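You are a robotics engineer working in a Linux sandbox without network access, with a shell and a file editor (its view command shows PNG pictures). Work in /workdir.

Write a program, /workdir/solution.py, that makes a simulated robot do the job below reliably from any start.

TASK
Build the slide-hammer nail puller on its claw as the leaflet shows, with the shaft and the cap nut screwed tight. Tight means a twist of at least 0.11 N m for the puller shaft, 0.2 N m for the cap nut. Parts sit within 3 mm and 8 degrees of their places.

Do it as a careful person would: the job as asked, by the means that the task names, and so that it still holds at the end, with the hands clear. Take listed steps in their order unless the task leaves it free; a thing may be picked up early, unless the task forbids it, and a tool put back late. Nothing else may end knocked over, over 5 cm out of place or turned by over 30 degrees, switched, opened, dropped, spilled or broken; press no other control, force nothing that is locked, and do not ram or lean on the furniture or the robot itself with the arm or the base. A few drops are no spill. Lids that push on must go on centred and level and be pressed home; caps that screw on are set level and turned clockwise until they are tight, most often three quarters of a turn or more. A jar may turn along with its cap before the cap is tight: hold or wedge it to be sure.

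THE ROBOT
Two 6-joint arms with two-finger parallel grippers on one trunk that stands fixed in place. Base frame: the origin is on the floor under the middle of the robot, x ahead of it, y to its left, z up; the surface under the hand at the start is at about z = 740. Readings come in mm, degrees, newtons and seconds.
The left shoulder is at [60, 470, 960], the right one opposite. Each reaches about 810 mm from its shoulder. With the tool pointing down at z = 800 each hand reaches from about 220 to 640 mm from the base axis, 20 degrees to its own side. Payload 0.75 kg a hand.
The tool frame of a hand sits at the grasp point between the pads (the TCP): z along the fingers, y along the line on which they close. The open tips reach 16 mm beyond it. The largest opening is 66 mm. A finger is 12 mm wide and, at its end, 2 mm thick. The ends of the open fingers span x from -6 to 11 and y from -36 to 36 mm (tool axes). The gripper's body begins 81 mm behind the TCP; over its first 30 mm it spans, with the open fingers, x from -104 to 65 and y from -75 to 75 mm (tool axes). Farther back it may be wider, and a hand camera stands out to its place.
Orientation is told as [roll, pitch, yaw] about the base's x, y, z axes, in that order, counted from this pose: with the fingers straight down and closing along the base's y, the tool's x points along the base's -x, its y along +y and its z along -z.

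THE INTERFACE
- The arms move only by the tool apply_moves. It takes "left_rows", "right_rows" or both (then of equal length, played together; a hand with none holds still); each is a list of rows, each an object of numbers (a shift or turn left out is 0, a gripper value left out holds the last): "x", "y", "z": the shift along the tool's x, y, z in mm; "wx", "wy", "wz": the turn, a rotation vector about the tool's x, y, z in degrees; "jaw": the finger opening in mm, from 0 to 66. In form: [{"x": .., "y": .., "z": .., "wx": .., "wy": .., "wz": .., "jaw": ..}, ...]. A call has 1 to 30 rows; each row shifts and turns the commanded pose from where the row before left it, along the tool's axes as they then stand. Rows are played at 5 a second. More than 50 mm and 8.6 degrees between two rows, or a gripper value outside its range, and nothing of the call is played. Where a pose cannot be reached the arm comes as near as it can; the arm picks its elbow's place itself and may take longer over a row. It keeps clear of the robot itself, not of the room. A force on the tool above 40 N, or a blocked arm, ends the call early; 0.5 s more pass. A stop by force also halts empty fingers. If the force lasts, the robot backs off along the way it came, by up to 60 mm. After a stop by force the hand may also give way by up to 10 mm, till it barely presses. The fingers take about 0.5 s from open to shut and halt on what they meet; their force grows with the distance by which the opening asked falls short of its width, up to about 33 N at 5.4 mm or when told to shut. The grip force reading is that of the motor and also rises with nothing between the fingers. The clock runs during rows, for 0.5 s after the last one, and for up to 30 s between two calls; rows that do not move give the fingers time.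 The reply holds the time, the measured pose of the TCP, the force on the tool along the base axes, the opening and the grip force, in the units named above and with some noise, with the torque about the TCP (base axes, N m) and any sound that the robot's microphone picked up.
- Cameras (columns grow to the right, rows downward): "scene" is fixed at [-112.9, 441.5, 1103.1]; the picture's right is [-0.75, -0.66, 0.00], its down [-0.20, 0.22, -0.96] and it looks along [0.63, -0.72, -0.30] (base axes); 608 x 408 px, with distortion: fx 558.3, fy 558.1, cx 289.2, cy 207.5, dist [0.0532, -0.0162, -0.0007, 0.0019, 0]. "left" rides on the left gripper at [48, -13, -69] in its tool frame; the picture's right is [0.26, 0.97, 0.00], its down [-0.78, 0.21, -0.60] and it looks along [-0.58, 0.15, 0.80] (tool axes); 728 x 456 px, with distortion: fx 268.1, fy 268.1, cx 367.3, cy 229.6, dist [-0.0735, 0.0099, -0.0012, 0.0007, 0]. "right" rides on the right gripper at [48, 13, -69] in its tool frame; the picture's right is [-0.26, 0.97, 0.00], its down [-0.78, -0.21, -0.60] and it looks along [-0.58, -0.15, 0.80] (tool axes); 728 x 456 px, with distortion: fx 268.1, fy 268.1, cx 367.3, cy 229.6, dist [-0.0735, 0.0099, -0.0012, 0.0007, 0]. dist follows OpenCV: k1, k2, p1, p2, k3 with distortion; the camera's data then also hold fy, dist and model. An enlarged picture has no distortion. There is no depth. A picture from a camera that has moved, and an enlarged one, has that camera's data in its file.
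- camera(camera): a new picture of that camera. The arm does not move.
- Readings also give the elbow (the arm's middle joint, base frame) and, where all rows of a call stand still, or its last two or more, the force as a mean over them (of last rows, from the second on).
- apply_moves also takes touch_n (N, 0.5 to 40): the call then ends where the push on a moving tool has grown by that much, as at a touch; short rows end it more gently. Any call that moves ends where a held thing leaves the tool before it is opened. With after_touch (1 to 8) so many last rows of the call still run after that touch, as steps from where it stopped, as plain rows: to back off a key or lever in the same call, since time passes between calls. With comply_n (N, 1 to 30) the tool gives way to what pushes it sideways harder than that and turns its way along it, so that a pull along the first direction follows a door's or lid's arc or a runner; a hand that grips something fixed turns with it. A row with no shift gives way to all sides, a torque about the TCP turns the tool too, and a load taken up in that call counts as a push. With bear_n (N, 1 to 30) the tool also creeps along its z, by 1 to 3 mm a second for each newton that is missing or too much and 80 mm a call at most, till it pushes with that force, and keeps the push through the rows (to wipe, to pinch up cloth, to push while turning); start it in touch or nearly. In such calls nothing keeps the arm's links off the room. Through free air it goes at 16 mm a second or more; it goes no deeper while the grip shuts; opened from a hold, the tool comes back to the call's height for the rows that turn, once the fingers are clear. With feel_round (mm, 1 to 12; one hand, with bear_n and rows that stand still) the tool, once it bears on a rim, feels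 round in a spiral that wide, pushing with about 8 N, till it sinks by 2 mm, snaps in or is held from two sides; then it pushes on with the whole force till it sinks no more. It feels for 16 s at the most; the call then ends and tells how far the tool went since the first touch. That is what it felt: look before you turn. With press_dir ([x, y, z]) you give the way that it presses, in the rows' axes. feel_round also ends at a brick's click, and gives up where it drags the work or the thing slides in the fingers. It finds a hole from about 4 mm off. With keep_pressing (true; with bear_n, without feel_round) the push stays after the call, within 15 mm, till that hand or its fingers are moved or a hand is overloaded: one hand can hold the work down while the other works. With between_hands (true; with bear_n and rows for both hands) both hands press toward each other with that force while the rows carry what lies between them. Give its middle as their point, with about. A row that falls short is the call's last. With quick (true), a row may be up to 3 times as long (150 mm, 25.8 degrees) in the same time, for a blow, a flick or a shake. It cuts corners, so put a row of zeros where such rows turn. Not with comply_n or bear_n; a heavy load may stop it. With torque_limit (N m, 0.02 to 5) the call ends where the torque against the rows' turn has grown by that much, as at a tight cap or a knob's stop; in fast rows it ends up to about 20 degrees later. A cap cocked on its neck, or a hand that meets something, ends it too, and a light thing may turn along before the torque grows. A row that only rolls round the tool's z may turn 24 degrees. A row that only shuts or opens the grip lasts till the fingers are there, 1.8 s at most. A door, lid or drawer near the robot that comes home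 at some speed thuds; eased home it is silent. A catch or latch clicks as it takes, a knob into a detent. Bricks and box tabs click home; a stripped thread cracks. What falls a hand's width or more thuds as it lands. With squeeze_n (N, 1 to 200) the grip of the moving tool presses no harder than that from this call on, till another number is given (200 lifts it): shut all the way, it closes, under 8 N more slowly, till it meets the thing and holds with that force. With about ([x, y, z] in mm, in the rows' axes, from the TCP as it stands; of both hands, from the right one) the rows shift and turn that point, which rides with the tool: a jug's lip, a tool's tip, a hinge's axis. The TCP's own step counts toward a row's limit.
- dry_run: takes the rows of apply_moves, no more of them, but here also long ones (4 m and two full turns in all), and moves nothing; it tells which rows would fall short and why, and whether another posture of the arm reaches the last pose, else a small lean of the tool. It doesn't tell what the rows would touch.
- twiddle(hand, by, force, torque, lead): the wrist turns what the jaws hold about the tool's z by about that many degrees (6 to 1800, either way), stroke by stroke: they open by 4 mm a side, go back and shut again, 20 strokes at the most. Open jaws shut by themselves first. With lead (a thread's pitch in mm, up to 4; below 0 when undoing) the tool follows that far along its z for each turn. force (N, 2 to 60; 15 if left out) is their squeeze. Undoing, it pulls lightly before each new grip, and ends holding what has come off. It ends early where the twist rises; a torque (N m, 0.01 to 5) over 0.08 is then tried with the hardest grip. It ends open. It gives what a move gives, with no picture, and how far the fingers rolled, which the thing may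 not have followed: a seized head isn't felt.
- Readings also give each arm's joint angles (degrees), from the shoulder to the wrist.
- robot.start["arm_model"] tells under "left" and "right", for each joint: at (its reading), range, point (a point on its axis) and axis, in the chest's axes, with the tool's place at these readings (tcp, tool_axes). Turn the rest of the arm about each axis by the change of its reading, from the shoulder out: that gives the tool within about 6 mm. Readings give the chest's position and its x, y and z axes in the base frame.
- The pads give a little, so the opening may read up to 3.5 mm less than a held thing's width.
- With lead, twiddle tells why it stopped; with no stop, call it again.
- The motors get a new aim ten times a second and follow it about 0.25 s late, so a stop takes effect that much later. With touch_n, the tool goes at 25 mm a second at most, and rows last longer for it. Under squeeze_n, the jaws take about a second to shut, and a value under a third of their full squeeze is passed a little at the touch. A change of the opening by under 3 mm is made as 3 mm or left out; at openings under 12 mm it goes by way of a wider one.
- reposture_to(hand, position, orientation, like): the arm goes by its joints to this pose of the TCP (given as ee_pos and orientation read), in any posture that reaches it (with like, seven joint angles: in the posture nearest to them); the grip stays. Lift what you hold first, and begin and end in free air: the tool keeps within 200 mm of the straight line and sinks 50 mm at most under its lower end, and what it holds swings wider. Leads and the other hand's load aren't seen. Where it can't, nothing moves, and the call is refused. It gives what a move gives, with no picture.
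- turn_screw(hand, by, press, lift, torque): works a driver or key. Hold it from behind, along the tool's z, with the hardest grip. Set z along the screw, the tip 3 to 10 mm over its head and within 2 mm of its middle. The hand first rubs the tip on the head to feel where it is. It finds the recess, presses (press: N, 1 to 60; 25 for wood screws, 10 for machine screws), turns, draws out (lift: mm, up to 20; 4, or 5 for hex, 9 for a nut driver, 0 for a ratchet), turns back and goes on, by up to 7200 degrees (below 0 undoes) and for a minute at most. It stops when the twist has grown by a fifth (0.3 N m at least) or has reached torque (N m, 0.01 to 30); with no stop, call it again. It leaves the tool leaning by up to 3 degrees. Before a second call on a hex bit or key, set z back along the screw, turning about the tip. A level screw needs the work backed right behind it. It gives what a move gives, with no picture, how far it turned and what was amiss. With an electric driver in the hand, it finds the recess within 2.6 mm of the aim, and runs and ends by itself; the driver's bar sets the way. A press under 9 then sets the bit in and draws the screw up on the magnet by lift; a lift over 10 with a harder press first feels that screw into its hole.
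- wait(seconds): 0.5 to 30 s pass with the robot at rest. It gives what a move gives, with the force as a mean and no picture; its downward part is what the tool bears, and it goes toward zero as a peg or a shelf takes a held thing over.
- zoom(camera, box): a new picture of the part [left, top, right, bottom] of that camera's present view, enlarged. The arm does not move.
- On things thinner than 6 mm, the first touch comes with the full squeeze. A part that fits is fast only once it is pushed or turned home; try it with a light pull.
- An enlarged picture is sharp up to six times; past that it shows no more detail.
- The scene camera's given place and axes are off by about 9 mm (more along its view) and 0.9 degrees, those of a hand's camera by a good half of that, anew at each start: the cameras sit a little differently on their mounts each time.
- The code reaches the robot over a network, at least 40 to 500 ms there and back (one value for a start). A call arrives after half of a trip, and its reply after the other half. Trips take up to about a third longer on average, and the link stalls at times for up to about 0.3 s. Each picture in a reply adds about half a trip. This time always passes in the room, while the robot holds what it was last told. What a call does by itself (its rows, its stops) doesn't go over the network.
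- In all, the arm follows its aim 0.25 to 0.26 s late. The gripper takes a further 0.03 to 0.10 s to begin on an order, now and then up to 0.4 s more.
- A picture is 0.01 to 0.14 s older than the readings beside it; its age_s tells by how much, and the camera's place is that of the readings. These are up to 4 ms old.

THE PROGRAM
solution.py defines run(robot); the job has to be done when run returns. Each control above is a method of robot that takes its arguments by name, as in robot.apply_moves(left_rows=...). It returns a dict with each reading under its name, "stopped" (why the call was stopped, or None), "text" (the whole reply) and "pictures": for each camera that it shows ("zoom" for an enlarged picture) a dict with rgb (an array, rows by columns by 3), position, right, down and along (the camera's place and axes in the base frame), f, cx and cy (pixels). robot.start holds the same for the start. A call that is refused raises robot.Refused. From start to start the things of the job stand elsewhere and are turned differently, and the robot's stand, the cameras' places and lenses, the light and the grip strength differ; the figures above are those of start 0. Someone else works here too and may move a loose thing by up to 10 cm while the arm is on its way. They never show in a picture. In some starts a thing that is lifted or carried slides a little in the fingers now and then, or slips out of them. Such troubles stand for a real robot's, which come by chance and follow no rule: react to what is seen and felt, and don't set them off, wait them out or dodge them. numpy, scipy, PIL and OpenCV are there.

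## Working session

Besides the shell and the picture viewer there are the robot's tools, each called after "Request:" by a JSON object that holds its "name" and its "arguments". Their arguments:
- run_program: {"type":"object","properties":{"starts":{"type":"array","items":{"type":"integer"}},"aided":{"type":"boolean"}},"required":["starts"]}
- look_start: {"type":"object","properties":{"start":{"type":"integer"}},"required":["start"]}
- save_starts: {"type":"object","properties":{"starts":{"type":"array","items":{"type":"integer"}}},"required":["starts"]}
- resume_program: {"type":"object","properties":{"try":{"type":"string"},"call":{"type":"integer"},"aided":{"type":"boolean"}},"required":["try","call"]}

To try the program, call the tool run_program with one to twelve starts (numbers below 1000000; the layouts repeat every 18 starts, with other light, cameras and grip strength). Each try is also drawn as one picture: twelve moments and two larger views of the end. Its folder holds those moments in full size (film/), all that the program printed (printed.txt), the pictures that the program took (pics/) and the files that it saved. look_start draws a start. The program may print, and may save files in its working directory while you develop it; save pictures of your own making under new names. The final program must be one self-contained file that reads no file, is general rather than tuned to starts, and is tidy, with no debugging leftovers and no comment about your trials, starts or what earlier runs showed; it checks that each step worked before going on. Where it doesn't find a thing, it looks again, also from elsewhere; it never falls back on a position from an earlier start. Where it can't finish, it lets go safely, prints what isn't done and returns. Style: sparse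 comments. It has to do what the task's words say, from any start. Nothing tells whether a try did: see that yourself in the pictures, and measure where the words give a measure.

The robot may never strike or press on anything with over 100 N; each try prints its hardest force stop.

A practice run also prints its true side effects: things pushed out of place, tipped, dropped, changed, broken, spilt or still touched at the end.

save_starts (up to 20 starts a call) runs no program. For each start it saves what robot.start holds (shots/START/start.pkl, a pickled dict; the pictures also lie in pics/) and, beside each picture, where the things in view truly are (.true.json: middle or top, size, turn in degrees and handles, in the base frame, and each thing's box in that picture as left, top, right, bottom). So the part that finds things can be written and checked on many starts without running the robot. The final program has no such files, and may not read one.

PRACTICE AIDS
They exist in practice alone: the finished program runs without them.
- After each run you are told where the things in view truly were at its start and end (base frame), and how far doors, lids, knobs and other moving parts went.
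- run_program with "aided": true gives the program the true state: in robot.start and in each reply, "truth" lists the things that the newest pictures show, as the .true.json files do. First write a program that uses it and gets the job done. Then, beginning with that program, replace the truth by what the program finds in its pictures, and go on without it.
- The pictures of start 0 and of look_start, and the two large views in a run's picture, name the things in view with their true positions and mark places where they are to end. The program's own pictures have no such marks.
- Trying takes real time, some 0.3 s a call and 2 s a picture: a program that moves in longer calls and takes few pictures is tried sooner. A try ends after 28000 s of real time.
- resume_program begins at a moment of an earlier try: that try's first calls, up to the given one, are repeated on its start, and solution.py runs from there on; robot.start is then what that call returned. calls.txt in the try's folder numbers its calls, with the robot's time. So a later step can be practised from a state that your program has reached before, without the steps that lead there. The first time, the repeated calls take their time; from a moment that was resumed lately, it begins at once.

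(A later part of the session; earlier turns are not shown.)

```bash
cd /workdir; cat p/5fit.py p/6bench.py p/dev.py
```

```text
# ---------------------------------------------------------------- fitting turned shapes to edges

def outline(profile, eye):
    """Points, tangents and weights of the edges that an eye sees; all in the shape's own axes."""
    profile = np.array(profile, float)
    step = np.diff(profile, axis=0)
    normal = unit(np.c_[step[:, 1], -step[:, 0]])
    X, T, weight = [], [], []
    for k, (r, z) in enumerate(profile[1:-1]):
        count = int(np.clip(2.4 * r, 16, 40))
        angle = (np.arange(count) + 0.5) * 2 * np.pi / count + k
        out = np.c_[np.cos(angle), np.sin(angle), 0 * angle]
        rim = r * out + z * UP
        facing = sum(1 * (np.sum((n[0] * out + n[1] * UP) * (eye - rim), 1) > 0) for n in normal[k:k + 2])
        hollow = normal[k] @ step[k + 1] > 0
        X.append(rim)
        T.append(np.cross(UP, out))
        weight.append(np.array([0, 0 if hollow else 1, 0.4])[facing])
    for (r, z), (dr, dz) in zip(profile, step):
        if dz > 2 and norm(eye[:2]) > r + 10:
            t = np.linspace(0, 1, int(np.clip(dz / 1.5, 4, 24)) + 2)[1:-1, None]
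            for side in (-1, 1):
                angle = np.arctan2(eye[1], eye[0]) + side * np.arccos(r / norm(eye[:2]))
                out = np.array([np.cos(angle), np.sin(angle), 0])
                X.append((r + dr * t) * out + (z + dz * t) * UP)
                T.append(0 * t + unit(dr * out + dz * UP))
                weight.append(np.full(len(t), 1.5))
    X, T, weight = map(np.concatenate, (X, T, weight))
    return X[weight > 0], T[weight > 0], weight[weight > 0]


def fit(profile, views, origin, axis=UP, shift=(4, 4, 4), lean=(0, 0), hidden=None):
    """Searches the pose in which a turned shape lies best on the pictures' edges.

    Returns its origin, its axis and the share of its outline that was found.
    """
    origin, own = np.array(origin, float), frame(axis)
    span = np.r_[shift, np.multiply(lean, DEG)] + 1e-6
    pivot = np.mean(np.array(profile)[:, 1]) * UP
    rng = np.random.default_rng(0)

    def posed(u):
        R = own @ turn(np.r_[(u * span)[3:], 0])
        return origin + own @ ((u * span)[:3] + pivot) - R @ pivot, R

    def scores(u, trials, blur):
        p, R = posed(u)
        total, weights = np.zeros(len(trials)), 1e-9
        for v in views:
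            X, T, weight = outline(profile, (v.p - p) @ R)
            uv = v.project(p + X @ R.T)
            keep = v.shows(uv) & ~(hidden(v, p + X @ R.T) if hidden else np.zeros(len(X), bool))
            if keep.any():
                X, T, weight, uv = X[keep], T[keep], weight[keep], uv[keep]
                J = [(v.project(a + X @ A.T) - uv) * 20 for a, A in map(posed, u + 0.05 * np.eye(5))]
                t = unit(v.project(p + (X + 0.05 * T) @ R.T) - uv)
                field = v.edges(blur * v.focal[0] / norm(p + R @ pivot - v.p))
                z = v.sample(uv.astype(np.float32) + np.tensordot(np.float32(trials - u), np.float32(J), 1), field)
                contrast = np.sqrt(np.maximum(z[..., 0] * (t[:, 1] ** 2 - t[:, 0] ** 2) - z[..., 1] * 2 * t.prod(1), 0))
                total += contrast / (contrast + 18) @ weight
                weights += weight.sum()
        return total / weights

    best = np.zeros(5)
    trials = rng.uniform(-1, 1, (6000 // max(1, len(views) // 2), 5))
    coarse = max(0.4, 0.14 * np.median(shift))
    for blur in np.maximum(coarse * np.array([1, 1, .6, .4, .25, .1, .1]), 0.2):
        value = scores(best, trials, blur) - 0.006 * np.sum(trials ** 2, 1)
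        elite = trials[np.argsort(-value)[:25]]
        best = elite[0]
        trials = elite[rng.integers(0, 10, 900)] + rng.normal(size=(900, 5)) * (0.5 * elite.std(0) + 0.01)
        trials = np.r_[elite, np.clip(trials, -1.2, 1.2)]
    best = elite[:12].mean(0)
    (p, R), share = posed(best), scores(best, best[None], 0.25)[0]
    for v in views:
        v.fields.clear()
    return p, R[:, 2], share


# ---------------------------------------------------------------- the parts and the bench

class Part:
    """A turned part. Its origin is the middle of its lower face; colour is counted from the bench's wood."""

    def __init__(self, name, width, height, bore=0, colour=(0, 0, 0), profile=None, squeeze=200, heavy=False):
        self.name, self.radius, self.height, self.bore, self.colour = name, width / 2, height, bore / 2, np.array(colour)
        r, b = self.radius, self.bore
        self.profile = profile or [(b, 2), (b, 1), (b + 1, 0), (r - .8, 0), (r, .8), (r, height - .8), (r - .8, height),
                                   (b + 1, height), (b, height - 1), (b, height - 2)]
        self.steps = [(r, 0, height)]
        self.squeeze, self.heavy = squeeze, heavy
        self.origin, self.axis, self.near, self.misses = None, UP, None, []
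        self.spot = self.hold = None  # while held: its origin in the tool's axes, and those axes in its own

    def at(self, height):
        return self.origin + self.axis * height

    def middle(self):
        return self.at(self.height / 2)

    def upright(self):
        return abs(self.axis[2]) > 0.7

    def shell(self):
        """Points on the held part, in the tool's axes."""
        around = rot(2, np.arange(8) * np.pi / 4)[..., 0]
        points = [r * around + z * UP for r, a, b in self.steps for z in np.linspace(a, b, 2 + int(b - a) // 40)]
        return self.spot + np.concatenate(points) @ self.hold

    def distance(self, along, across):
        """From the surface, negative inside, for points given in the part's own axes."""
        gaps = [(across - r, abs(along - (a + b) / 2) - (b - a) / 2) for r, a, b in self.steps]
        return np.min([np.where((u > 0) & (v > 0), np.hypot(u, v), np.maximum(u, v)) for u, v in gaps], 0)

    def gap(self, X):
        along = (X - self.origin) @ self.axis
        return self.distance(along, np.sqrt(np.maximum(np.sum((X - self.origin) ** 2, -1) - along ** 2, 0)))


ROD = [(6, 23), (6, 145), (4, 145), (4, 220), (3.8, 220), (3.8, 230), (3, 231), (0, 231)]
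STUD = [(10, -10), (10, 0), (3.8, 0), (3.8, 11), (3, 12), (0, 12)]
HEX, SHOULDER, CLAW_TOP, PITCH = 22., 145., TABLE + 30, 1.25


def kit():
    """The parts in the leaflet's order."""
    ferrule, grip = (26, 9, 9, (-.26, .09, -.69)), (28, 19, 9, (-.45, .19, .04))
    shaft = Part('puller shaft', 18, 231, 0, (0, -.12, .2), [(0, 0), (9.2, 0), (9.2, HEX), (6, HEX)] + ROD[1:])
    shaft.steps = [(9.2, 0, HEX), (6, 0, SHOULDER), (4, 0, shaft.height)]
    cap = Part('cap nut', 28, 20, 0, (-.44, -.14, .28), [(0, 0), (14, 0), (14, 13), (10.8, 18), (0, 20)])
    shaft.thread, cap.thread = 5., 7.  # how far they go down as they are screwed on
    return [shaft,
            Part('anvil ring', 30, 9, 13, (.25, -.13, .21)),
            Part('rubber buffer', 26, 10, 13, (-.82, -.12, .23), squeeze=9),
            Part('sliding weight', 38, 58, 13, (-.18, .66, .18), heavy=True),
            Part('stop collar', 34, 12, 9, (-.17, -.5, .62)),
            Part('brass ferrule', *ferrule), Part('leather grip', *grip),
            Part('white spacer', 28, 8, 9, (.54, -.16, .24)),
            Part('leather grip', *grip), Part('brass ferrule', *ferrule), cap]


CELL = 2.
GRID = np.dstack(np.meshgrid(np.arange(120, 800, CELL), np.arange(-600, 600, CELL), indexing='ij'))


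def level(z, step=1):
    xy = GRID[::step, ::step]
    return np.dstack([xy, np.full(xy.shape[:2], z)])


def tint(view):
    """Brightness, redness and blueness per pixel, counted from those of the bench's wood."""
    c = np.log(cv2.GaussianBlur(view.rgb.astype(np.float32), (0, 0), 0.7) + 8)
    c = np.dstack([c.mean(2), c[..., 0] - c[..., 1], c[..., 2] - c[..., 1]])
    uv = view.project(level(TABLE, 3))
    bench = view.sample(uv[view.shows(uv)], c)
    warm = bench[(bench[:, 1] > 0) & (bench[:, 1] < 0.5) & (bench[:, 2] < -0.12)]
    if len(warm) > 20:
        c -= np.median(warm[warm[:, 0] > np.percentile(warm[:, 0], 93) - 0.7], 0)
    return c


def laid_out(view, z):
    """A picture's tints, laid out on the level z; NaN where it does not show that level."""
    if view.tint is None:
        view.tint = tint(view)
    X = level(z)
    uv = view.project(X)
    good = view.shows(uv) & (unit(view.p - X)[..., 2] > 0.5)
    return np.where(good[..., None], view.sample(uv, view.tint), np.float32(np.nan))


def top_view(views, z):
    layers = np.array([laid_out(v, z) for v in views])
    layers.sort(0)
    count = np.isfinite(layers).sum(0, keepdims=True)
    return sum(np.take_along_axis(layers, k, 0)[0] for k in (np.maximum(count - 1, 0) // 2, count // 2)) / 2


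def likeness(image, colour):
    spread = np.r_[0.45, 0.06 + 0.25 * abs(colour[1:])]
    return np.nan_to_num(np.exp(-0.5 * np.sum(((image - colour) / spread) ** 2, -1))).astype(np.float32)


def peaks(score, count, floor):
    found = np.argwhere((score == ndimage.maximum_filter(score, 11)) & (score > floor))
    return [tuple(at) for at in found[np.argsort(-score[tuple(found.T)])[:count]]]


def best_views(views, point, count=5):
    seeing = [v for v in views if v.shows(v.project(point + 14 * np.r_[np.eye(3), -np.eye(3)])).all()]
    return sorted(seeing, key=lambda v: norm(v.p - point) / v.focal[0] / max(unit(v.p - point)[2], 0.1) ** 0.5)[:count]


def find_upright(parts, views, floor=0.5, avoid=(), rise=1):
    """Places of standing parts by colour and outline: a list of (part, origin)."""
    d = norm(np.dstack(np.mgrid[-14:15, -14:15]) * CELL, axis=2)
    images, spots = {}, []
    for part in {p.name: p for p in parts}.values():
        z = 10 * round(part.height / 10)
        if z not in images:
            images[z] = top_view(views, TABLE + z)
        face, around = (d > part.bore + 1) & (d < part.radius - 1), (d > part.radius + 3) & (d < part.radius + 11)
        score = cv2.filter2D(likeness(images[z], part.colour), -1, face / face.sum() - around / around.sum())
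        for at in peaks(score, 4, 0.12):
            guess = np.r_[GRID[at], TABLE]
            seeing = best_views(views, guess + part.height * UP)
            if seeing and all(norm(guess[:2] - p[:2]) > gap for p, gap in avoid):
                origin, _, share = fit(part.profile, seeing, guess, shift=(6, 6, rise))
                if share > floor:
                    spots.append((part.name, origin, share + 0.15 * score[at]))
    say('spots', [(n[:7], o[:2].round().tolist(), round(float(s), 2)) for n, o, s in spots])  #dbg
    places = [next(i for i, other in enumerate(spots) if norm(other[1] - spot[1]) < 15) for spot in spots]
    worth, which = np.zeros((len(parts), len(spots))), {}
    for (name, origin, value), place in zip(spots, places):
        for i, part in enumerate(parts):
            if part.name == name and value > worth[i, place]:
                worth[i, place], which[i, place] = value, origin
    return [(parts[i], which[i, j]) for i, j in zip(*linear_sum_assignment(-worth)) if worth[i, j] > 0]


def blobs(part, views, free):
    """Places on the free bench that show a patch of the part's colour."""
    like = likeness(top_view(views, TABLE + part.radius), part.colour)
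    patch, around = (cv2.GaussianBlur(like, (0, 0), k * part.radius / CELL) for k in (0.45, 1.5))
    return [np.r_[GRID[at], TABLE] for at in peaks((patch - around) * free, 5, 0.07)]


def find_resting(part, views, place):
    """Tries all ways in which a part can rest near the place: upright, on its side or its head, flat or propped up."""
    sides = rot(2, np.arange(0, 180 if part.bore else 360, 30) * DEG)[..., 0]
    options = []
    for axis, propped in itertools.product([UP, *sides] + [-UP] * (not part.bore), (0, 1)):
        rise, lean = 1 + 6 * propped, 20 * propped
        middle = place + (5 * propped + (part.height / 2 if axis[2] else part.radius)) * UP
        spans = ((9, 9, rise), (lean, lean)) if axis[2] else ((9, rise, 9), (lean, 17))
        origin, axis, share = fit(part.profile, views, middle - axis * part.height / 2, axis, *spans)
        options.append((share - 0.05 * propped, origin, axis))
    say('resting', [round(float(o[0]), 2) for o in options])  #dbg
    return max(options, key=lambda option: option[0])


def match_lying(part, like, middle, angle, span):
    """Shifts and turns the silhouette of a lying part to where it covers its colour best."""
    along, across = np.mgrid[-6.5:part.height + 7:1 + part.height // 100, -part.radius - 6:part.radius + 6.1]
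    gap = part.distance(along, abs(across))
    flat = np.c_[along[gap < 6] - part.height / 2, across[gap < 6]]
    inside = np.clip(0.5 - gap[gap < 6], 0, 1)
    weight = inside / inside.sum() - (1 - inside) / (1 - inside).sum()
    rng = np.random.default_rng(0)
    for scale in 0.6 ** np.arange(6):
        trials = np.r_[np.zeros((1, 3)), rng.uniform(-1, 1, (200, 3)) * span * scale]
        middles, angles = middle + trials[:, :2] @ rot(2, -angle)[:2, :2], angle + trials[:, 2] * DEG
        cells = (middles[:, None] + flat @ rot(2, -angles)[:, :2, :2] - GRID[0, 0]) / CELL
        score = ndimage.map_coordinates(like, np.moveaxis(cells, 2, 0), order=1) @ weight
        middle, angle = middles[score.argmax()], angles[score.argmax()]
    return score.max(), middle, angle


def find_lying(part, views, heights, free=1):
    """Poses of a part on its side with its axis at one of the heights, as (score, origin, axis), best first."""
    offsets = np.dstack(np.mgrid[-60:61, -60:61]) * CELL
    width = 5 if part.height > 100 else part.radius - 3
    options = []
    for z in heights:
        layers, angles, score = [laid_out(v, z) for v in views], np.arange(0, 180, 6) * DEG, []
        count = np.maximum(sum(np.isfinite(layer[..., 0]) for layer in layers), min(3, len(views)))
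        like = np.float32(sum(likeness(layer, part.colour) for layer in layers) / count)
        for angle in angles:
            along, across = np.moveaxis(offsets @ rot(2, angle)[:2, :2], 2, 0)
            bars = [1. * ((abs(along) < part.height / 2) & (abs(across - c) < width)) for c in (0, 2 * width + 8, -2 * width - 8)]
            middle, one, other = (cv2.filter2D(like, -1, bar / bar.sum()) for bar in bars)
            score.append(middle - np.maximum(one, other))
        for at in peaks(np.max(score, 0) * free, 2, 0.1):
            for back in (0, np.pi):
                span = 4 + part.height / 12, 4, min(25, 900 / part.height)
                value, middle, angle = match_lying(part, like, GRID[at], angles[np.argmax(score, 0)[at]] + back, span)
                axis = rot(2, angle)[:, 0]
                options.append((value, np.r_[middle, z] - axis * part.height / 2, axis))
    say('lying', [(round(float(s), 2), o.round().tolist(), round(heading(a))) for s, o, a in options])  #dbg
    return sorted(options, key=lambda option: -option[0])


def find_plate(views):
    """Middle, size and turn of the blue plate that holds the claw."""
    blue = ndimage.binary_fill_holes(ndimage.binary_opening(top_view(views, TABLE + 8)[..., 2] > 0.16, iterations=2))
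    labels, count = ndimage.label(blue)
    boxes = [cv2.minAreaRect(GRID[labels == k + 1].astype(np.float32)) for k in range(count)]
    box = min(boxes, key=lambda b: norm(np.sort(b[1]) - [90, 110]), default=None)
    if box is None or norm(np.sort(box[1]) - [90, 110]) > 25:
        raise Trouble('the plate of the claw is not seen')
    return box


def carve(views, features):
    """Heights, on every third grid line, of all that no picture sees the bench's wood through."""
    heights = np.full(level(0, 3).shape[:2], TABLE)
    woods = [cv2.erode(v.free * ((norm(v.tint[..., 1:], axis=2) < 0.11) & (v.tint[..., 0] > -0.65)), np.ones((2, 2)))
             for v in views]
    for z in TABLE + np.arange(4, 190, 10):
        solid = sum(v.sample(v.project(level(z, 3)), wood) for v, wood in zip(views, woods)) == 0
        heights[solid & (heights >= z - 15)] = z + 6
    near_edge = np.argmax((heights == TABLE).mean(1) > 0.4)
    heights[:near_edge + 3] = TABLE
    heights[GRID[::3, 0, 0] < TRUNK_FRONT] = TRUNK_TOP
    tall, count = ndimage.label(heights > TABLE + 185)
    owner = ndimage.map_coordinates(tall, ((features[:, :2] - GRID[0, 0]) / (3 * CELL)).T, order=0, mode='nearest')
    for k in range(1, count + 1):
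        heights[tall == k] = TABLE + 290
        X = features[(owner == k) & (features[:, 2] > TABLE + 15)]
        if len(X) > 40:  # a printed board that leans is drawn in by the plane of its features
            middle = np.median(X, 0)
            plane = least_squares(lambda u: (X - middle) @ [u[0], u[1], -1] + u[2], np.zeros(3), loss='soft_l1')
            if np.mean(abs(plane.fun) < 6) > 0.7:
                board = (GRID[::3, ::3][tall == k] - middle[:2]) @ plane.x[:2] + plane.x[2] + middle[2]
                heights[tall == k] = np.clip(board + 15, TABLE + 15, TABLE + 290)
    return heights


import pickle, traceback, builtins
np.set_printoptions(precision=1, suppress=True, linewidth=220)
MOVES = []; SHOTS = []; JOB = []
def say(*words):
    with open('log.txt', 'a') as f: builtins.print(int(max(a.reply['time'] for a in JOB[0].arms)) if JOB else '', *[round(float(w), 2) if isinstance(w, float) else w for w in words], file=f)
def keep(name, x):
    with open(name + '.pkl', 'wb') as f: pickle.dump(x, f)
def true_of(arm, names):
    return [(t['name'][:9], t['centre'], t.get('yaw'), t.get('tilt'), t.get('foot_top_z')) for t in arm.reply.get('truth', []) if t['name'] in names and (t['name'] not in ('brass ferrule', 'leather grip') or norm(np.array(t['centre']) - arm.pose()[0]) < 70)]
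def note(tag, arm, part):
    say(tag, part.name, arm.name, 'F', arm.get('wrist_force'), 'T', arm.reply[arm.name + '_wrist_torque'], 'o', arm.get('opening'), arm.reply.get('heard', ''), true_of(arm, [part.name]))
def shot(tag, arm, part, views, origin, axis, share, extra=None):
    if 'truth' in arm.robot.start: arm.reply = arm.robot.wait(seconds=0.5)
    guess = arm.held() if arm.load else (part.origin, part.axis)
    say(tag, len(SHOTS), part.name, 'share', share, 'moved', None if guess[0] is None else origin - guess[0], 'lean', (axis - guess[1]) / DEG, *(['post', extra[3], extra[1] - extra[4]] if extra else []))
    d = dict(tag=tag, part=JOB[0].parts.index(part), arm=arm.name, pose=arm.pose(), opening=arm.get('opening'), guess=guess, fit=(origin, axis, share), extra=extra, truth=arm.reply.get('truth'),
             views=[dict(png=cv2.imencode('.png', v.rgb)[1], focal=v.focal, centre=v.centre, dist=v.dist, p=v.p, R=v.R, arm=v.arm.name, free=cv2.imencode('.png', v.free)[1]) for v in views])
    keep(f'shot{len(SHOTS):02d}', d); SHOTS.append(1)
print = lambda *w: say('PRINT', *w)
def hook(arm): pass
CALLS = [0]
class Counted:
    def __init__(self, robot): self.inner, self.start, self.Refused = robot, robot.start, robot.Refused
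    def __getattr__(self, name):
        def call(**kw):
            r = getattr(self.inner, name)(**kw); CALLS[0] += 1
            return r
        return call
class Saver(pickle.Pickler):
    def persistent_id(self, o): return 'robot' if isinstance(o, Counted) else o.__name__ if isinstance(o, type) and o in (Job, Arm, Room, Part, Way, View) else None
def checkpoint(job, tag):
    import io, zlib, copyreg
    f = io.BytesIO(); field, job.room.field = job.room.field, None
    old = [(a.reply, a.lens.rgb) for a in job.arms]
    for a in job.arms: a.reply = {k: v for k, v in a.reply.items() if k not in ('pictures', 'truth', 'text')}; a.lens.rgb = None
    Saver(f, 4).dump(job); job.room.field = field
    for a, o in zip(job.arms, old): a.reply, a.lens.rgb = o
    open(f'state{CALLS[0]}.z', 'wb').write(zlib.compress(f.getvalue())); say('STATE', CALLS[0], tag)
def restore(robot, text):
    import io, zlib, base64
    u = pickle.Unpickler(io.BytesIO(zlib.decompress(base64.b64decode(text)))); u.persistent_load = lambda k: robot if k == 'robot' else globals()[k]
    return u.load()
_persist = Job.persist
def persist(self, step, part):
    if step != self.set_out: checkpoint(self, part.name)
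    return _persist(self, step, part)
Job.persist = persist
STATE = None
def rest_of(job):
    for part in job.parts[len(job.built):]:
        job.persist(job.add_ring if part.bore else job.add_screwed, part)
        part.origin, part.axis = job.post(part).at(job.seat(part)), job.post(part).axis
        job.built.append(part)
    job.push_home()
    job.finish()
def after(job): pass
def run(robot):
    robot = Counted(robot)
    JOB.append(restore(robot, STATE) if STATE else Job(robot))
    try: (rest_of if STATE else Job.run)(JOB[0]); after(JOB[0])
    except Exception: say(traceback.format_exc())
    if 'truth' in robot.start:
        names = {p.name for p in JOB[0].parts}
        T = robot.camera(camera='scene')['truth']; S = robot.start['truth']
        say('FINAL', [(t['name'][:4], *[int(c) for c in t['centre']], t.get('tilt')) for t in sorted(T, key=lambda t: t['centre'][2]) if t['name'] in names], 'claw', [t['centre'] for t in S + T if t['name'].endswith('claw')])
    say('END')
```

```bash
cd /workdir; cat p/7room.py p/4cal.py; cat tools/drop.py tools/sh.py tools/al.py
```

```text
# ---------------------------------------------------------------- keeping clear

def hand_points(jaw):
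    """Points on the hand, in its tool axes."""
    points = [(x, side * (jaw / 2 + y), z) for z, a, b, thick in FINGER for side in (-1, 1)
              for x in np.linspace(a, b, 2 + int(b - a) // 25) for y in np.linspace(0, thick, 2 + int(thick) // 25)]
    for box in [(np.linspace(-43, 43, 7), np.linspace(-75, 75, 11), [-74]), ([-43, 43], np.linspace(-75, 75, 6), [-110]),
                (np.linspace(-98, -56, 4), [-25, 0, 25], [-95]), ([-104], [-25, 0, 25], [-115, -140, -165]),
                ([48], [-25, 0, 25], [-69]), ([70], [-30, -10, 10, 30], [-85, -110])]:
        points += itertools.product(*box)
    return np.array(points, float)


def arm_balls(arm, q):
    """Middles and radii of balls that cover the arm behind the hand."""
    p, R, wrist, elbow = arm.links(q)
    balls = [wrist + R[..., 2] * d for d in (70, 35)] + [wrist + (elbow - wrist) * t for t in np.linspace(0, 1, 8)]
    return np.stack(balls, -2), np.r_[45, 45, np.full(8, 42)]


class Room:
    """What the arms have to keep clear of: a height map, the turned things and each other."""

    def __init__(self, arms, heights, things):
        self.arms, self.heights, self.things, self.field = arms, heights, things, None

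    def cut(self, cells, height):
        self.heights[cells] = np.minimum(self.heights[cells], height)
        self.field = None

    def lower_than(self, height, size):
        """Where on the bench's grid nothing is as high as this."""
        return cv2.resize(1. * (ndimage.maximum_filter(self.heights, size) < TABLE + height), GRID.shape[1::-1])

    def gap(self, X, spare=None):
        """Distances from the things; those in spare count as so much farther away."""
        if self.field is None:
            solid = TABLE + 3 * CELL * np.arange(70) < self.heights[..., None]
            self.field = ndimage.distance_transform_edt(~solid, 3 * CELL).astype(np.float32) - 1.5 * CELL
        cells = (X - np.r_[GRID[0, 0], TABLE]) / (3 * CELL)
        gap = ndimage.map_coordinates(self.field, np.moveaxis(cells, -1, 0), order=1, mode='nearest')
        for thing in self.things:
            if thing.origin is not None:
                near = norm(X - thing.middle(), axis=-1) < thing.height / 2 + 100
                gap[near] = np.minimum(gap[near], thing.gap(X[near]) + (spare or {}).get(thing, 0))
        return gap

    def other(self, arm):
        return self.arms[arm is self.arms[0]]

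    def clearance(self, arm, q, jaw, spare=None, close=False):
        """The least gap at each pose. Close to the work, the fingertips may come right down to the bench."""
        points = hand_points(jaw)
        if arm.load and not close:
            points = np.r_[points, arm.load.shell()]
        p, R = arm.links(q)[:2]
        balls, radii = arm_balls(arm, q)
        X = np.concatenate([p[..., None, :] + points @ inv(R), balls], -2)
        radii = np.r_[np.zeros(len(points)), radii]
        floor = X[..., 2] - TABLE
        if close:
            floor = np.where(floor > 0.3 + 0.1 * np.r_[16 - points[:, 2], radii[len(points):] * 11], np.inf, 0)
        gap = np.minimum(self.gap(X, spare), floor)
        other = self.other(arm)
        p, R = other.pose()
        balls, sizes = arm_balls(other, other.q)
        for ball, size in zip(np.r_[p - np.outer([10, 45, 105], R[:, 2]), balls], np.r_[45, 72, 115, sizes]):
            if other not in (spare or {}) and norm(X[..., ::8, :] - ball, axis=-1).min() < size + 150:
                gap = np.minimum(gap, norm(X - ball, axis=-1) - size - 15)
        return (gap - radii).min(-1)

    def route(self, arm, goal, jaw):
        """A short joint path to the goal that keeps well clear of all, and the gaps along it."""
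        nodes = [arm.goal, goal]
        for q in nodes[:2]:
            p, R = arm.links(q)[:2]
            back = unit((arm.shoulder - p) * [1, 1, 0])
            side = np.cross(UP, back)
            outs = 0, 110 * back, 70 * side, -70 * side, -90 * R[:, 2]
            shifts = [up * UP + out for up in (0, 50, 140, 290) for out in outs][1:]
            ends = arm.solve(p + shifts, R, np.sign(q[4]))
            nodes += list(ends[arm.usable(ends) & (abs(ends - q).max(1) < 2)]) + [np.r_[q[0], HOME[1:]]]
        nodes = np.array(nodes)
        spare = self.clearance(arm, nodes, jaw)
        nodes = nodes[(spare > 12) | (np.arange(len(nodes)) < 2)]
        cost, known = norm((nodes[:, None] - nodes) * REACH, axis=2) + 40, {}
        while True:
            onward, stops = dijkstra(cost, indices=1, return_predecessors=True)[1], [0]
            while stops[-1] != 1:
                stops.append(onward[stops[-1]])
            legs = list(zip(stops, stops[1:]))
            if all(leg in known for leg in legs):
                break
            for a, b in set(legs) - set(known):
                q = joint_line(nodes[a], nodes[b])
                gap = self.clearance(arm, q, jaw)
                known[a, b], known[b, a] = (q, gap), (q[::-1], gap[::-1])
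                risk = (np.maximum(28 - gap, 0) / 7) ** 2 + 30 * np.maximum(6 - gap, 0) ** 2
                cost[a, b] = cost[b, a] = cost[a, b] * (1 + risk.mean())
        path, gaps = (np.concatenate(column) for column in zip(*(known[leg] for leg in legs)))
        if gaps.min() < 15: say('ROUTE', arm.name, gaps.min(), spare[:2], len(legs), len(known) // 2)  #dbg
        if gaps.min() < min(4, spare[:2].min() - 3):
            raise Trouble(f'no clear way for the {arm.name} arm')
        return path, gaps

    def travel(self, arm, goal, jaw=None):
        for top_speed in np.array([1, 0.5, 0.3, 0.2]) * (1 if not arm.load else 0.25 if arm.load.heavy else 0.45):
            if abs(arm.q - goal).max() < 3 * DEG and jaw in (None, arm.jaw):
                return
            path, gaps = self.route(arm, goal, jaw or arm.jaw)
            speed = np.minimum(np.maximum(ndimage.minimum_filter(gaps, 5) / 32, 0.3), top_speed)
            if not arm.sweep(path, speed, jaw) and abs(arm.q - goal).max() < 12 * DEG:
                return
            say('OFF', arm.name, (arm.q - goal) / DEG, goal / DEG, [k for k in arm.reply if ' ' in k][2:-2])  #dbg
            arm.goal = arm.q
        raise Trouble(f'the {arm.name} arm does not get to its place')

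    def look(self, arm, point, cost, elevation, distances=(240, 290, 340), jaw=None):
        """Turns the arm's camera on the point, along the azimuth of least cost that it can take."""
        az, el, far = np.array(list(itertools.product(range(0, 360, 10), elevation + np.array([0, 9, 18]), distances))).T
        ray = (rot(2, az * DEG) @ rot(1, el * DEG))[..., 0]
        R = tool(az + 10 * arm.side, 72 - el)
        q = arm.solve(point - far[:, None] * ray - R @ arm.mount[:3], R)
        costs = np.where(arm.usable(q), cost(az) + 0.7 * el + far / 15 + 4 * norm(q - arm.q, axis=1), np.inf)
        for i in np.argsort(costs)[:min(150, np.isfinite(costs).sum())]:
            sight = point - np.arange(40, far[i], 8)[:, None] * ray[i]
            if self.clearance(arm, q[i], jaw or arm.jaw) > 25 and self.gap(sight).min() > 9:
                self.travel(arm, q[i], jaw)
                return az[i]
        raise Trouble(f'the {arm.name} camera gets no clear view')


class Way:
    """A straight way, along an axis through base, for a spot that rides with the tool.

    The hand swings round the axis as it goes, which keeps its soft joints from sticking.
    """

    def __init__(self, arm, spot, hold, base, axis, marks, swings):
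        self.arm, self.spot, self.hold, self.base, self.axis = arm, spot, hold, base, axis
        self.marks, self.swings = marks, np.array(swings, float)
        self.azimuth, self.bend, self.score, self.height, self.offset = 0., 1, -np.inf, marks[-1], np.zeros(3)

    def joints(self, height, azimuth=None):
        azimuth = self.azimuth + np.interp(height, self.marks, self.swings) if azimuth is None else azimuth
        R = frame(self.axis) @ rot(2, azimuth * DEG) @ self.hold
        return self.arm.solve(self.base + self.offset + np.multiply.outer(height, self.axis) - R @ self.spot, R, self.bend)

    def plan(self, room, azimuths, jaw, spare, cost, margin=7):
        """Takes the azimuth, swing and wrist bend with the most room and the easiest posture."""
        heights = np.unique(np.r_[self.marks, np.arange(self.marks[0], self.marks[-1], 25)])
        best = self.azimuth, self.swings, self.bend
        for swings, self.bend in itertools.product((self.swings, -self.swings), (1, -1)):
            q = self.joints(heights, azimuths[:, None] + np.interp(heights, self.marks, swings))
            good = self.arm.usable(q).all(1) & (abs(np.diff(q, axis=1)).max((1, 2)) < 1)
            if good.any():
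                gap, q = room.clearance(self.arm, q[good], jaw, spare, close=True).min(1), abs(q[good]) / DEG
                ease = np.minimum(q[..., 4].min(1), 30) / 4 + np.minimum(q[..., 2].min(1), 55) / 5 - q[..., 3].max(1) / 30
                score = np.where(gap > margin, np.minimum(gap, 18) + ease - cost(azimuths[good] + swings[-2]), -np.inf)
                if score.max() > self.score:
                    self.score, best = score.max(), (azimuths[good][score.argmax()], swings, self.bend)
        (self.azimuth, self.swings, self.bend), self.jaw = best, jaw
        return self

    def reached(self):
        p, R = self.arm.pose()
        return p + R @ self.spot - self.base

    def miss(self):
        return self.reached() - self.height * self.axis

    def bearing(self):
        return self.azimuth + np.interp(self.height, self.marks, self.swings)

    def twist(self):
        """The torque about the axis that holds back a clockwise turn."""
        lever = (self.arm.pose()[0] - self.base) / 1000
        return (self.arm.get('wrist_torque') + np.cross(lever, self.arm.get('wrist_force'))) @ self.axis

    def go(self, height, step=4., steer=0.6, level=0., give=np.inf):
        """Moves in steps, steering out part of the miss sideways and lengthways. False if held up by more than give."""
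        for h in np.linspace(self.height, height, int(abs(height - self.height) / step + 0.75) + 1)[1:]:
            path = self.joints(np.linspace(self.height, h, 2 + int(abs(h - self.height) / 10 + 0.7))[1:])
            if not np.isfinite(path).all():
                raise Trouble(f'the {self.arm.name} arm is out of reach')
            stopped = self.arm.follow(path, hold=0)
            lag = self.reached() @ self.axis - h
            say('  way', round(h, 1), self.reached() - h * self.axis, self.offset, self.arm.get('wrist_force'), self.arm.get('opening'))  #dbg
            self.height = h + lag if stopped else h
            if stopped or lag > give:
                return False
            self.offset = self.offset - steer * (self.reached() - (h + lag) * self.axis) - level * lag * self.axis
        return True

    def begin(self, room, jaw=None):
        self.height = self.marks[-1]
        room.travel(self.arm, self.joints(self.height), jaw)

    def sidle(self, room, azimuth, jaw):
        """Brings the open fingers to the way's present height from the side."""
        self.offset = 12 * UP - 55 * rot(2, azimuth * DEG)[:, 0]
        room.travel(self.arm, self.joints(self.height, azimuth), jaw)
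        self.arm.slide(-self.offset)
        self.offset = np.zeros(3)

    def stroke(self, room, jaw, spare, bent=14, through=None):
        """The longest run of azimuths, clockwise, that the hand can orbit at its present height."""
        azimuths = (heading(self.base - self.arm.shoulder) if through is None else through) + np.arange(130, -131, -5.)
        q = self.joints(np.full(len(azimuths), self.height), azimuths)
        good = self.arm.usable(q, bent)
        good[1:] &= abs(np.diff(q, axis=0)).max(1) < 0.7
        if good.any():
            good[good] = room.clearance(self.arm, q[good], jaw, spare, close=True) > 8
        good[26] |= through is not None
        runs = ndimage.label(good)[0]
        run = runs[26] if through is not None else np.bincount(runs, good).argmax()
        azimuths = azimuths[good & (runs == run)]
        return azimuths[abs(azimuths - np.median(azimuths)) <= 70] if len(azimuths) else azimuths

    def rehearse(self, marks):
        """Orbits with open fingers. Gives, at each mark, the offset that keeps the hand on its circle and the arm's friction."""
        offsets, frictions = [], []
        for start, end in zip(marks, marks[1:]):
            self.orbit(start, end)
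            offsets.append(self.offset - self.miss())
            frictions.append(self.twist())
            self.offset = self.offset - 0.5 * self.miss()
        return ndimage.uniform_filter1d(offsets, 3, 0), ndimage.median_filter(frictions, 3, mode='mirror')

    def orbit(self, start, end, sink=0.):
        t = np.linspace(0, 1, int(abs(end - start) / 8) + 2)[1:]
        path, self.height = self.joints(self.height - sink * t, start + (end - start) * t), self.height - sink
        if not np.isfinite(path).all() or self.arm.follow(path, hold=0):
            raise Trouble(f'the {self.arm.name} hand was stopped while turning')


# ---------------------------------------------------------------- calibration

def mask_fingers(views):
    """Marks what the open fingers leave free: they are dark in most of a hand's pictures."""
    grey = np.median([cv2.cvtColor(v.rgb, cv2.COLOR_RGB2GRAY) for v in views], 0)
    dark = ndimage.binary_opening(grey < 0.55 * np.median(grey[:len(grey) // 4]), iterations=2)
    return (~ndimage.binary_dilation(ndimage.binary_closing(np.pad(dark, 9, 'edge'), iterations=8)[9:-9, 9:-9],
                                     iterations=6)).astype(np.uint8)


def feature_tracks(views):
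    """Picture number, point number and undistorted place of features seen three times or more."""
    sift = cv2.SIFT_create(1800, contrastThreshold=0.01, enable_precise_upscale=True)
    places, looks = [], []
    for v in views:
        keys, look = sift.detectAndCompute(cv2.cvtColor(v.rgb, cv2.COLOR_RGB2GRAY), v.free)
        places.append(v.undistort([k.pt for k in keys]))
        looks.append(np.sqrt(look / look.sum(1, keepdims=True)))
    first = np.cumsum([0] + [len(p) for p in places])
    links = []
    for i, j in itertools.combinations(range(len(views)), 2):
        like = looks[i] @ looks[j].T
        a, b = np.arange(len(like)), like.argmax(1)
        best, mutual = like[a, b], like.argmax(0)[b] == a
        like[a, b] = 0
        good = mutual & (1 - best < 0.6 * (1 - like.max(1)))
        a, b = a[good], b[good]
        if len(a) < 20:
            continue
        E, kept = cv2.findEssentialMat(places[i][a], places[j][b], np.eye(3), cv2.RANSAC, 0.999, 0.003)
        if E is None or E.shape != (3, 3) or kept.sum() < 18:
            continue
        if min(norm(rotvec(R @ views[i].R.T @ views[j].R)) for R in cv2.decomposeEssentialMat(E)[:2]) < 14 * DEG:
            links.append(np.c_[a + first[i], b + first[j]][kept[:, 0] > 0])
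    if not links:
        raise Trouble('the pictures of the bench do not match')
    links = np.concatenate(links).T
    point = connected_components(sparse.coo_matrix((np.ones(links.shape[1]), links), (first[-1],) * 2), False)[1]
    view = np.repeat(np.arange(len(views)), np.diff(first))
    count = np.bincount(point)
    distinct = np.bincount(np.unique(np.c_[point, view], axis=0)[:, 0])
    good = ((count >= 3) & (count == distinct))[point]
    return view[good], np.unique(point[good], return_inverse=True)[1], np.concatenate(places)[good]


def blocks(values, columns, width):
    """A sparse matrix with one small block in each block row."""
    n, rows, cols = values.shape
    return sparse.bsr_matrix((values, columns, np.arange(n + 1)), (n * rows, width * cols)).tocsr()


def calibrate(arms, views):
    """Bundle adjustment of both arms' joint zeros, shoulder poses and camera mounts. Returns the features' places."""
    view, point, seen = feature_tracks(views)
    n, m = len(views), point.max() + 1
    spread = np.r_[np.tile(np.repeat([1, 2.5, 1.5, .3, 5, .7], 3), 2), np.tile(np.repeat([.25, .04], 3), n)]
    x = np.r_[arms[0].errors, arms[1].errors, np.zeros(6 * n)]

    def cameras(x):
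        errors = dict(zip(arms, x[:36].reshape(2, 18)))
        P, R = map(np.array, zip(*(v.arm.camera(v.q, errors[v.arm]) for v in views)))
        slip = x[36:].reshape(n, 6)
        return P + slip[:, :3], turn(slip[:, 3:] * DEG) @ R

    def per_point(values):
        total = np.zeros((m,) + values.shape[1:])
        np.add.at(total, point, values)
        return total

    P, R = cameras(x)
    moved = (cameras(x + 0.01 * step) for step in np.eye(len(x))[:36])
    basis = np.c_[np.array([np.c_[p - P, rotvec(r @ inv(R)) / DEG].ravel() / 0.01 for p, r in moved]).T, np.eye(6 * n)]
    rays = unit(np.einsum('nij,nj->ni', R[view], np.c_[seen, np.ones(len(seen))]))
    across = np.eye(3) - rays[:, :, None] * rays[:, None]
    X = np.linalg.solve(per_point(across) + 1e-6 * np.eye(3), per_point(across @ P[view, :, None]))[..., 0]
    sound = (np.linalg.eigvalsh(per_point(across))[:, 0] > 0.03)[point]
    for step in range(28):
        arm = X[point] - P[view]
        Y = np.einsum('nji,nj->ni', R[view], arm)
        sound &= (per_point(1. * (Y[:, 2] < 60)) == 0)[point]
        Y[:, 2] = np.maximum(Y[:, 2], 60)
        miss = (Y[:, :2] / Y[:, 2:] - seen) * views[0].focal
        weight = sound / np.hypot(1, norm(miss, axis=1) / max(0.5, 20 * 0.75 ** step)) / 0.4
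        J = np.concatenate([np.broadcast_to(np.eye(2), (len(Y), 2, 2)), -Y[:, :2, None] / Y[:, 2:, None]], 2)
        J = J @ inv(R[view]) * (weight * views[0].focal[0] / Y[:, 2])[:, None, None]
        A, B = blocks(np.concatenate([-J, np.cross(J, arm[:, None]) * DEG], 2), view, n), blocks(J, point, m)
        V = blocks(np.linalg.inv(per_point(inv(J) @ J) + 1e-4 * np.eye(3)), np.arange(m), m)
        W, e = A.T @ B, (miss * weight[:, None]).ravel()
        S, g = (A.T @ A - W @ V @ W.T).toarray(), A.T @ e - W @ (V @ (B.T @ e))
        dx = -np.linalg.solve(basis.T @ S @ basis + np.diag(spread ** -2), basis.T @ g + x / spread ** 2)
        X -= (V @ (B.T @ e + W.T @ (basis @ dx))).reshape(m, 3)
        x += dx
        P, R = cameras(x)
    arms[0].errors, arms[1].errors = x[:18], x[18:36]
    for v, p, r in zip(views, P, R):
        v.p, v.R = p, r
    support = np.bincount(view, sound & (norm(miss, axis=1) < 1), n)
    say('calibration', support.astype(int), np.median(norm(miss, axis=1)).round(2), 'slip', x[36:].reshape(n, 6).std(0), '\n', x[:18], '\n', x[18:36])  #dbg
    if any(sum(s > 25 for s, v in zip(support, views) if v.arm is a) < 7 for a in arms):
        raise Trouble('the arms could not be calibrated')
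    return X[per_point(1. * (sound & (norm(miss, axis=1) < 1))) >= 3]


def level_bench(arms, views, feet):
    """Shifts and tilts the calibrated frame so that the feet of the standing parts lie on the bench."""
    middle = feet.mean(0)

    def misfit(u):
        return np.r_[(feet[:, 2] - TABLE + u[0] + np.cross(np.r_[u[1:], 0] * DEG, feet - middle)[:, 2]) / 0.5, u[1:] / 0.5]
    u = least_squares(misfit, np.zeros(3), loss='soft_l1').x
    tilt = turn(np.r_[u[1:], 0] * DEG)
    say('level', u, misfit(u) * .5)  #dbg

    def moved(X):
        return (X - middle) @ tilt.T + middle + u[0] * UP
    for arm in arms:
        arm.errors[6:9] = moved(arm.shoulder + arm.errors[6:9]) - arm.shoulder
        arm.errors[9:12] = rotvec(tilt @ turn(arm.errors[9:12] * DEG)) / DEG
    for v in views:
        v.p, v.R = moved(v.p), tilt @ v.R
DROP = {}
_follow = Arm.follow
def follow(self, path, jaw=None, hold=1, **options):
    if not DROP:
        rng = np.random.default_rng(int(abs(self.robot.start['left_ee_pos'][0] * 1000 + self.robot.start['right_ee_pos'][1] * 10)))
        DROP.update(parts=[int(rng.choice(c)) for c in CHOICES], rng=rng); say('DROP plan', DROP['parts'])
    if self.load and len(path) > 6 and JOB[0].parts.index(self.load) in DROP['parts'] and JOB[0].parts.index(self.load) == len(JOB[0].built):
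        DROP['parts'].remove(JOB[0].parts.index(self.load))
        k = max(1, int(len(path) * DROP['rng'].uniform(0, 0.7)))
        _follow(self, path[:k], jaw, 0, **options)
        say('DROP', self.load.name, self.pose()[0])
        self.robot.apply_moves(**{self.name + '_rows': [dict(jaw=float(self.get('opening') + 7))] * 4})
        self.reply = self.robot.apply_moves(**{self.name + '_rows': [dict(jaw=0.)] * 6})
        if self.get('opening') >= 5: self.reply[self.name + '_opening'] = 0
        self.check_load()
    return _follow(self, path, jaw, hold, **options)
Arm.follow = follow
exec(open('/workdir/tools/off.py').read())
P=kit()
def shots(run,tag=None):
    for f in sorted(glob.glob(f'/workdir/runs/{run}/shot*.pkl')):
        d=pickle.load(open(f,'rb'))
        if tag and d['tag']!=tag: continue
        d['f']=f[14:-4]; vs=[]
        for w in d['views']:
            v=View.__new__(View); v.__dict__.update(w); v.rgb=cv2.imdecode(w['png'],1); v.free=cv2.imdecode(w['free'],0); v.size=np.array(v.rgb.shape[1::-1]); v.fields={}; v.tint=None; vs.append(v)
        d['views']=vs
        a=Arm.__new__(Arm); a.pose=lambda d=d:d['pose']; a.get=lambda w,d=d:d['opening']; d['hides']=a.hides; d['P']=P[d['part']]
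        ref=d['fit'][0]+d['fit'][1]*d['P'].height/2
        T=[t for t in d['truth'] or [] if t['name']==d['P'].name]
        d['T']=min(T,key=lambda t:norm(t['centre']-ref)) if T else None
        yield d
exec(open('/workdir/tools/sh.py').read())
import base64,os,re
def state(run,n=-1):
    fs=sorted(glob.glob(f'/workdir/runs/{run}/state*.z'),key=lambda f:int(re.findall(r'state(\d+)',f)[0]))
    return restore(None,base64.b64encode(open(fs[n],'rb').read()))
def holder(d,job):
    a=Arm.__new__(Arm); a.pose=lambda:d['pose']; a.get=lambda w:d['opening']; a.load=d['P']; a.take(d['P'],*d['guess']); return a
```

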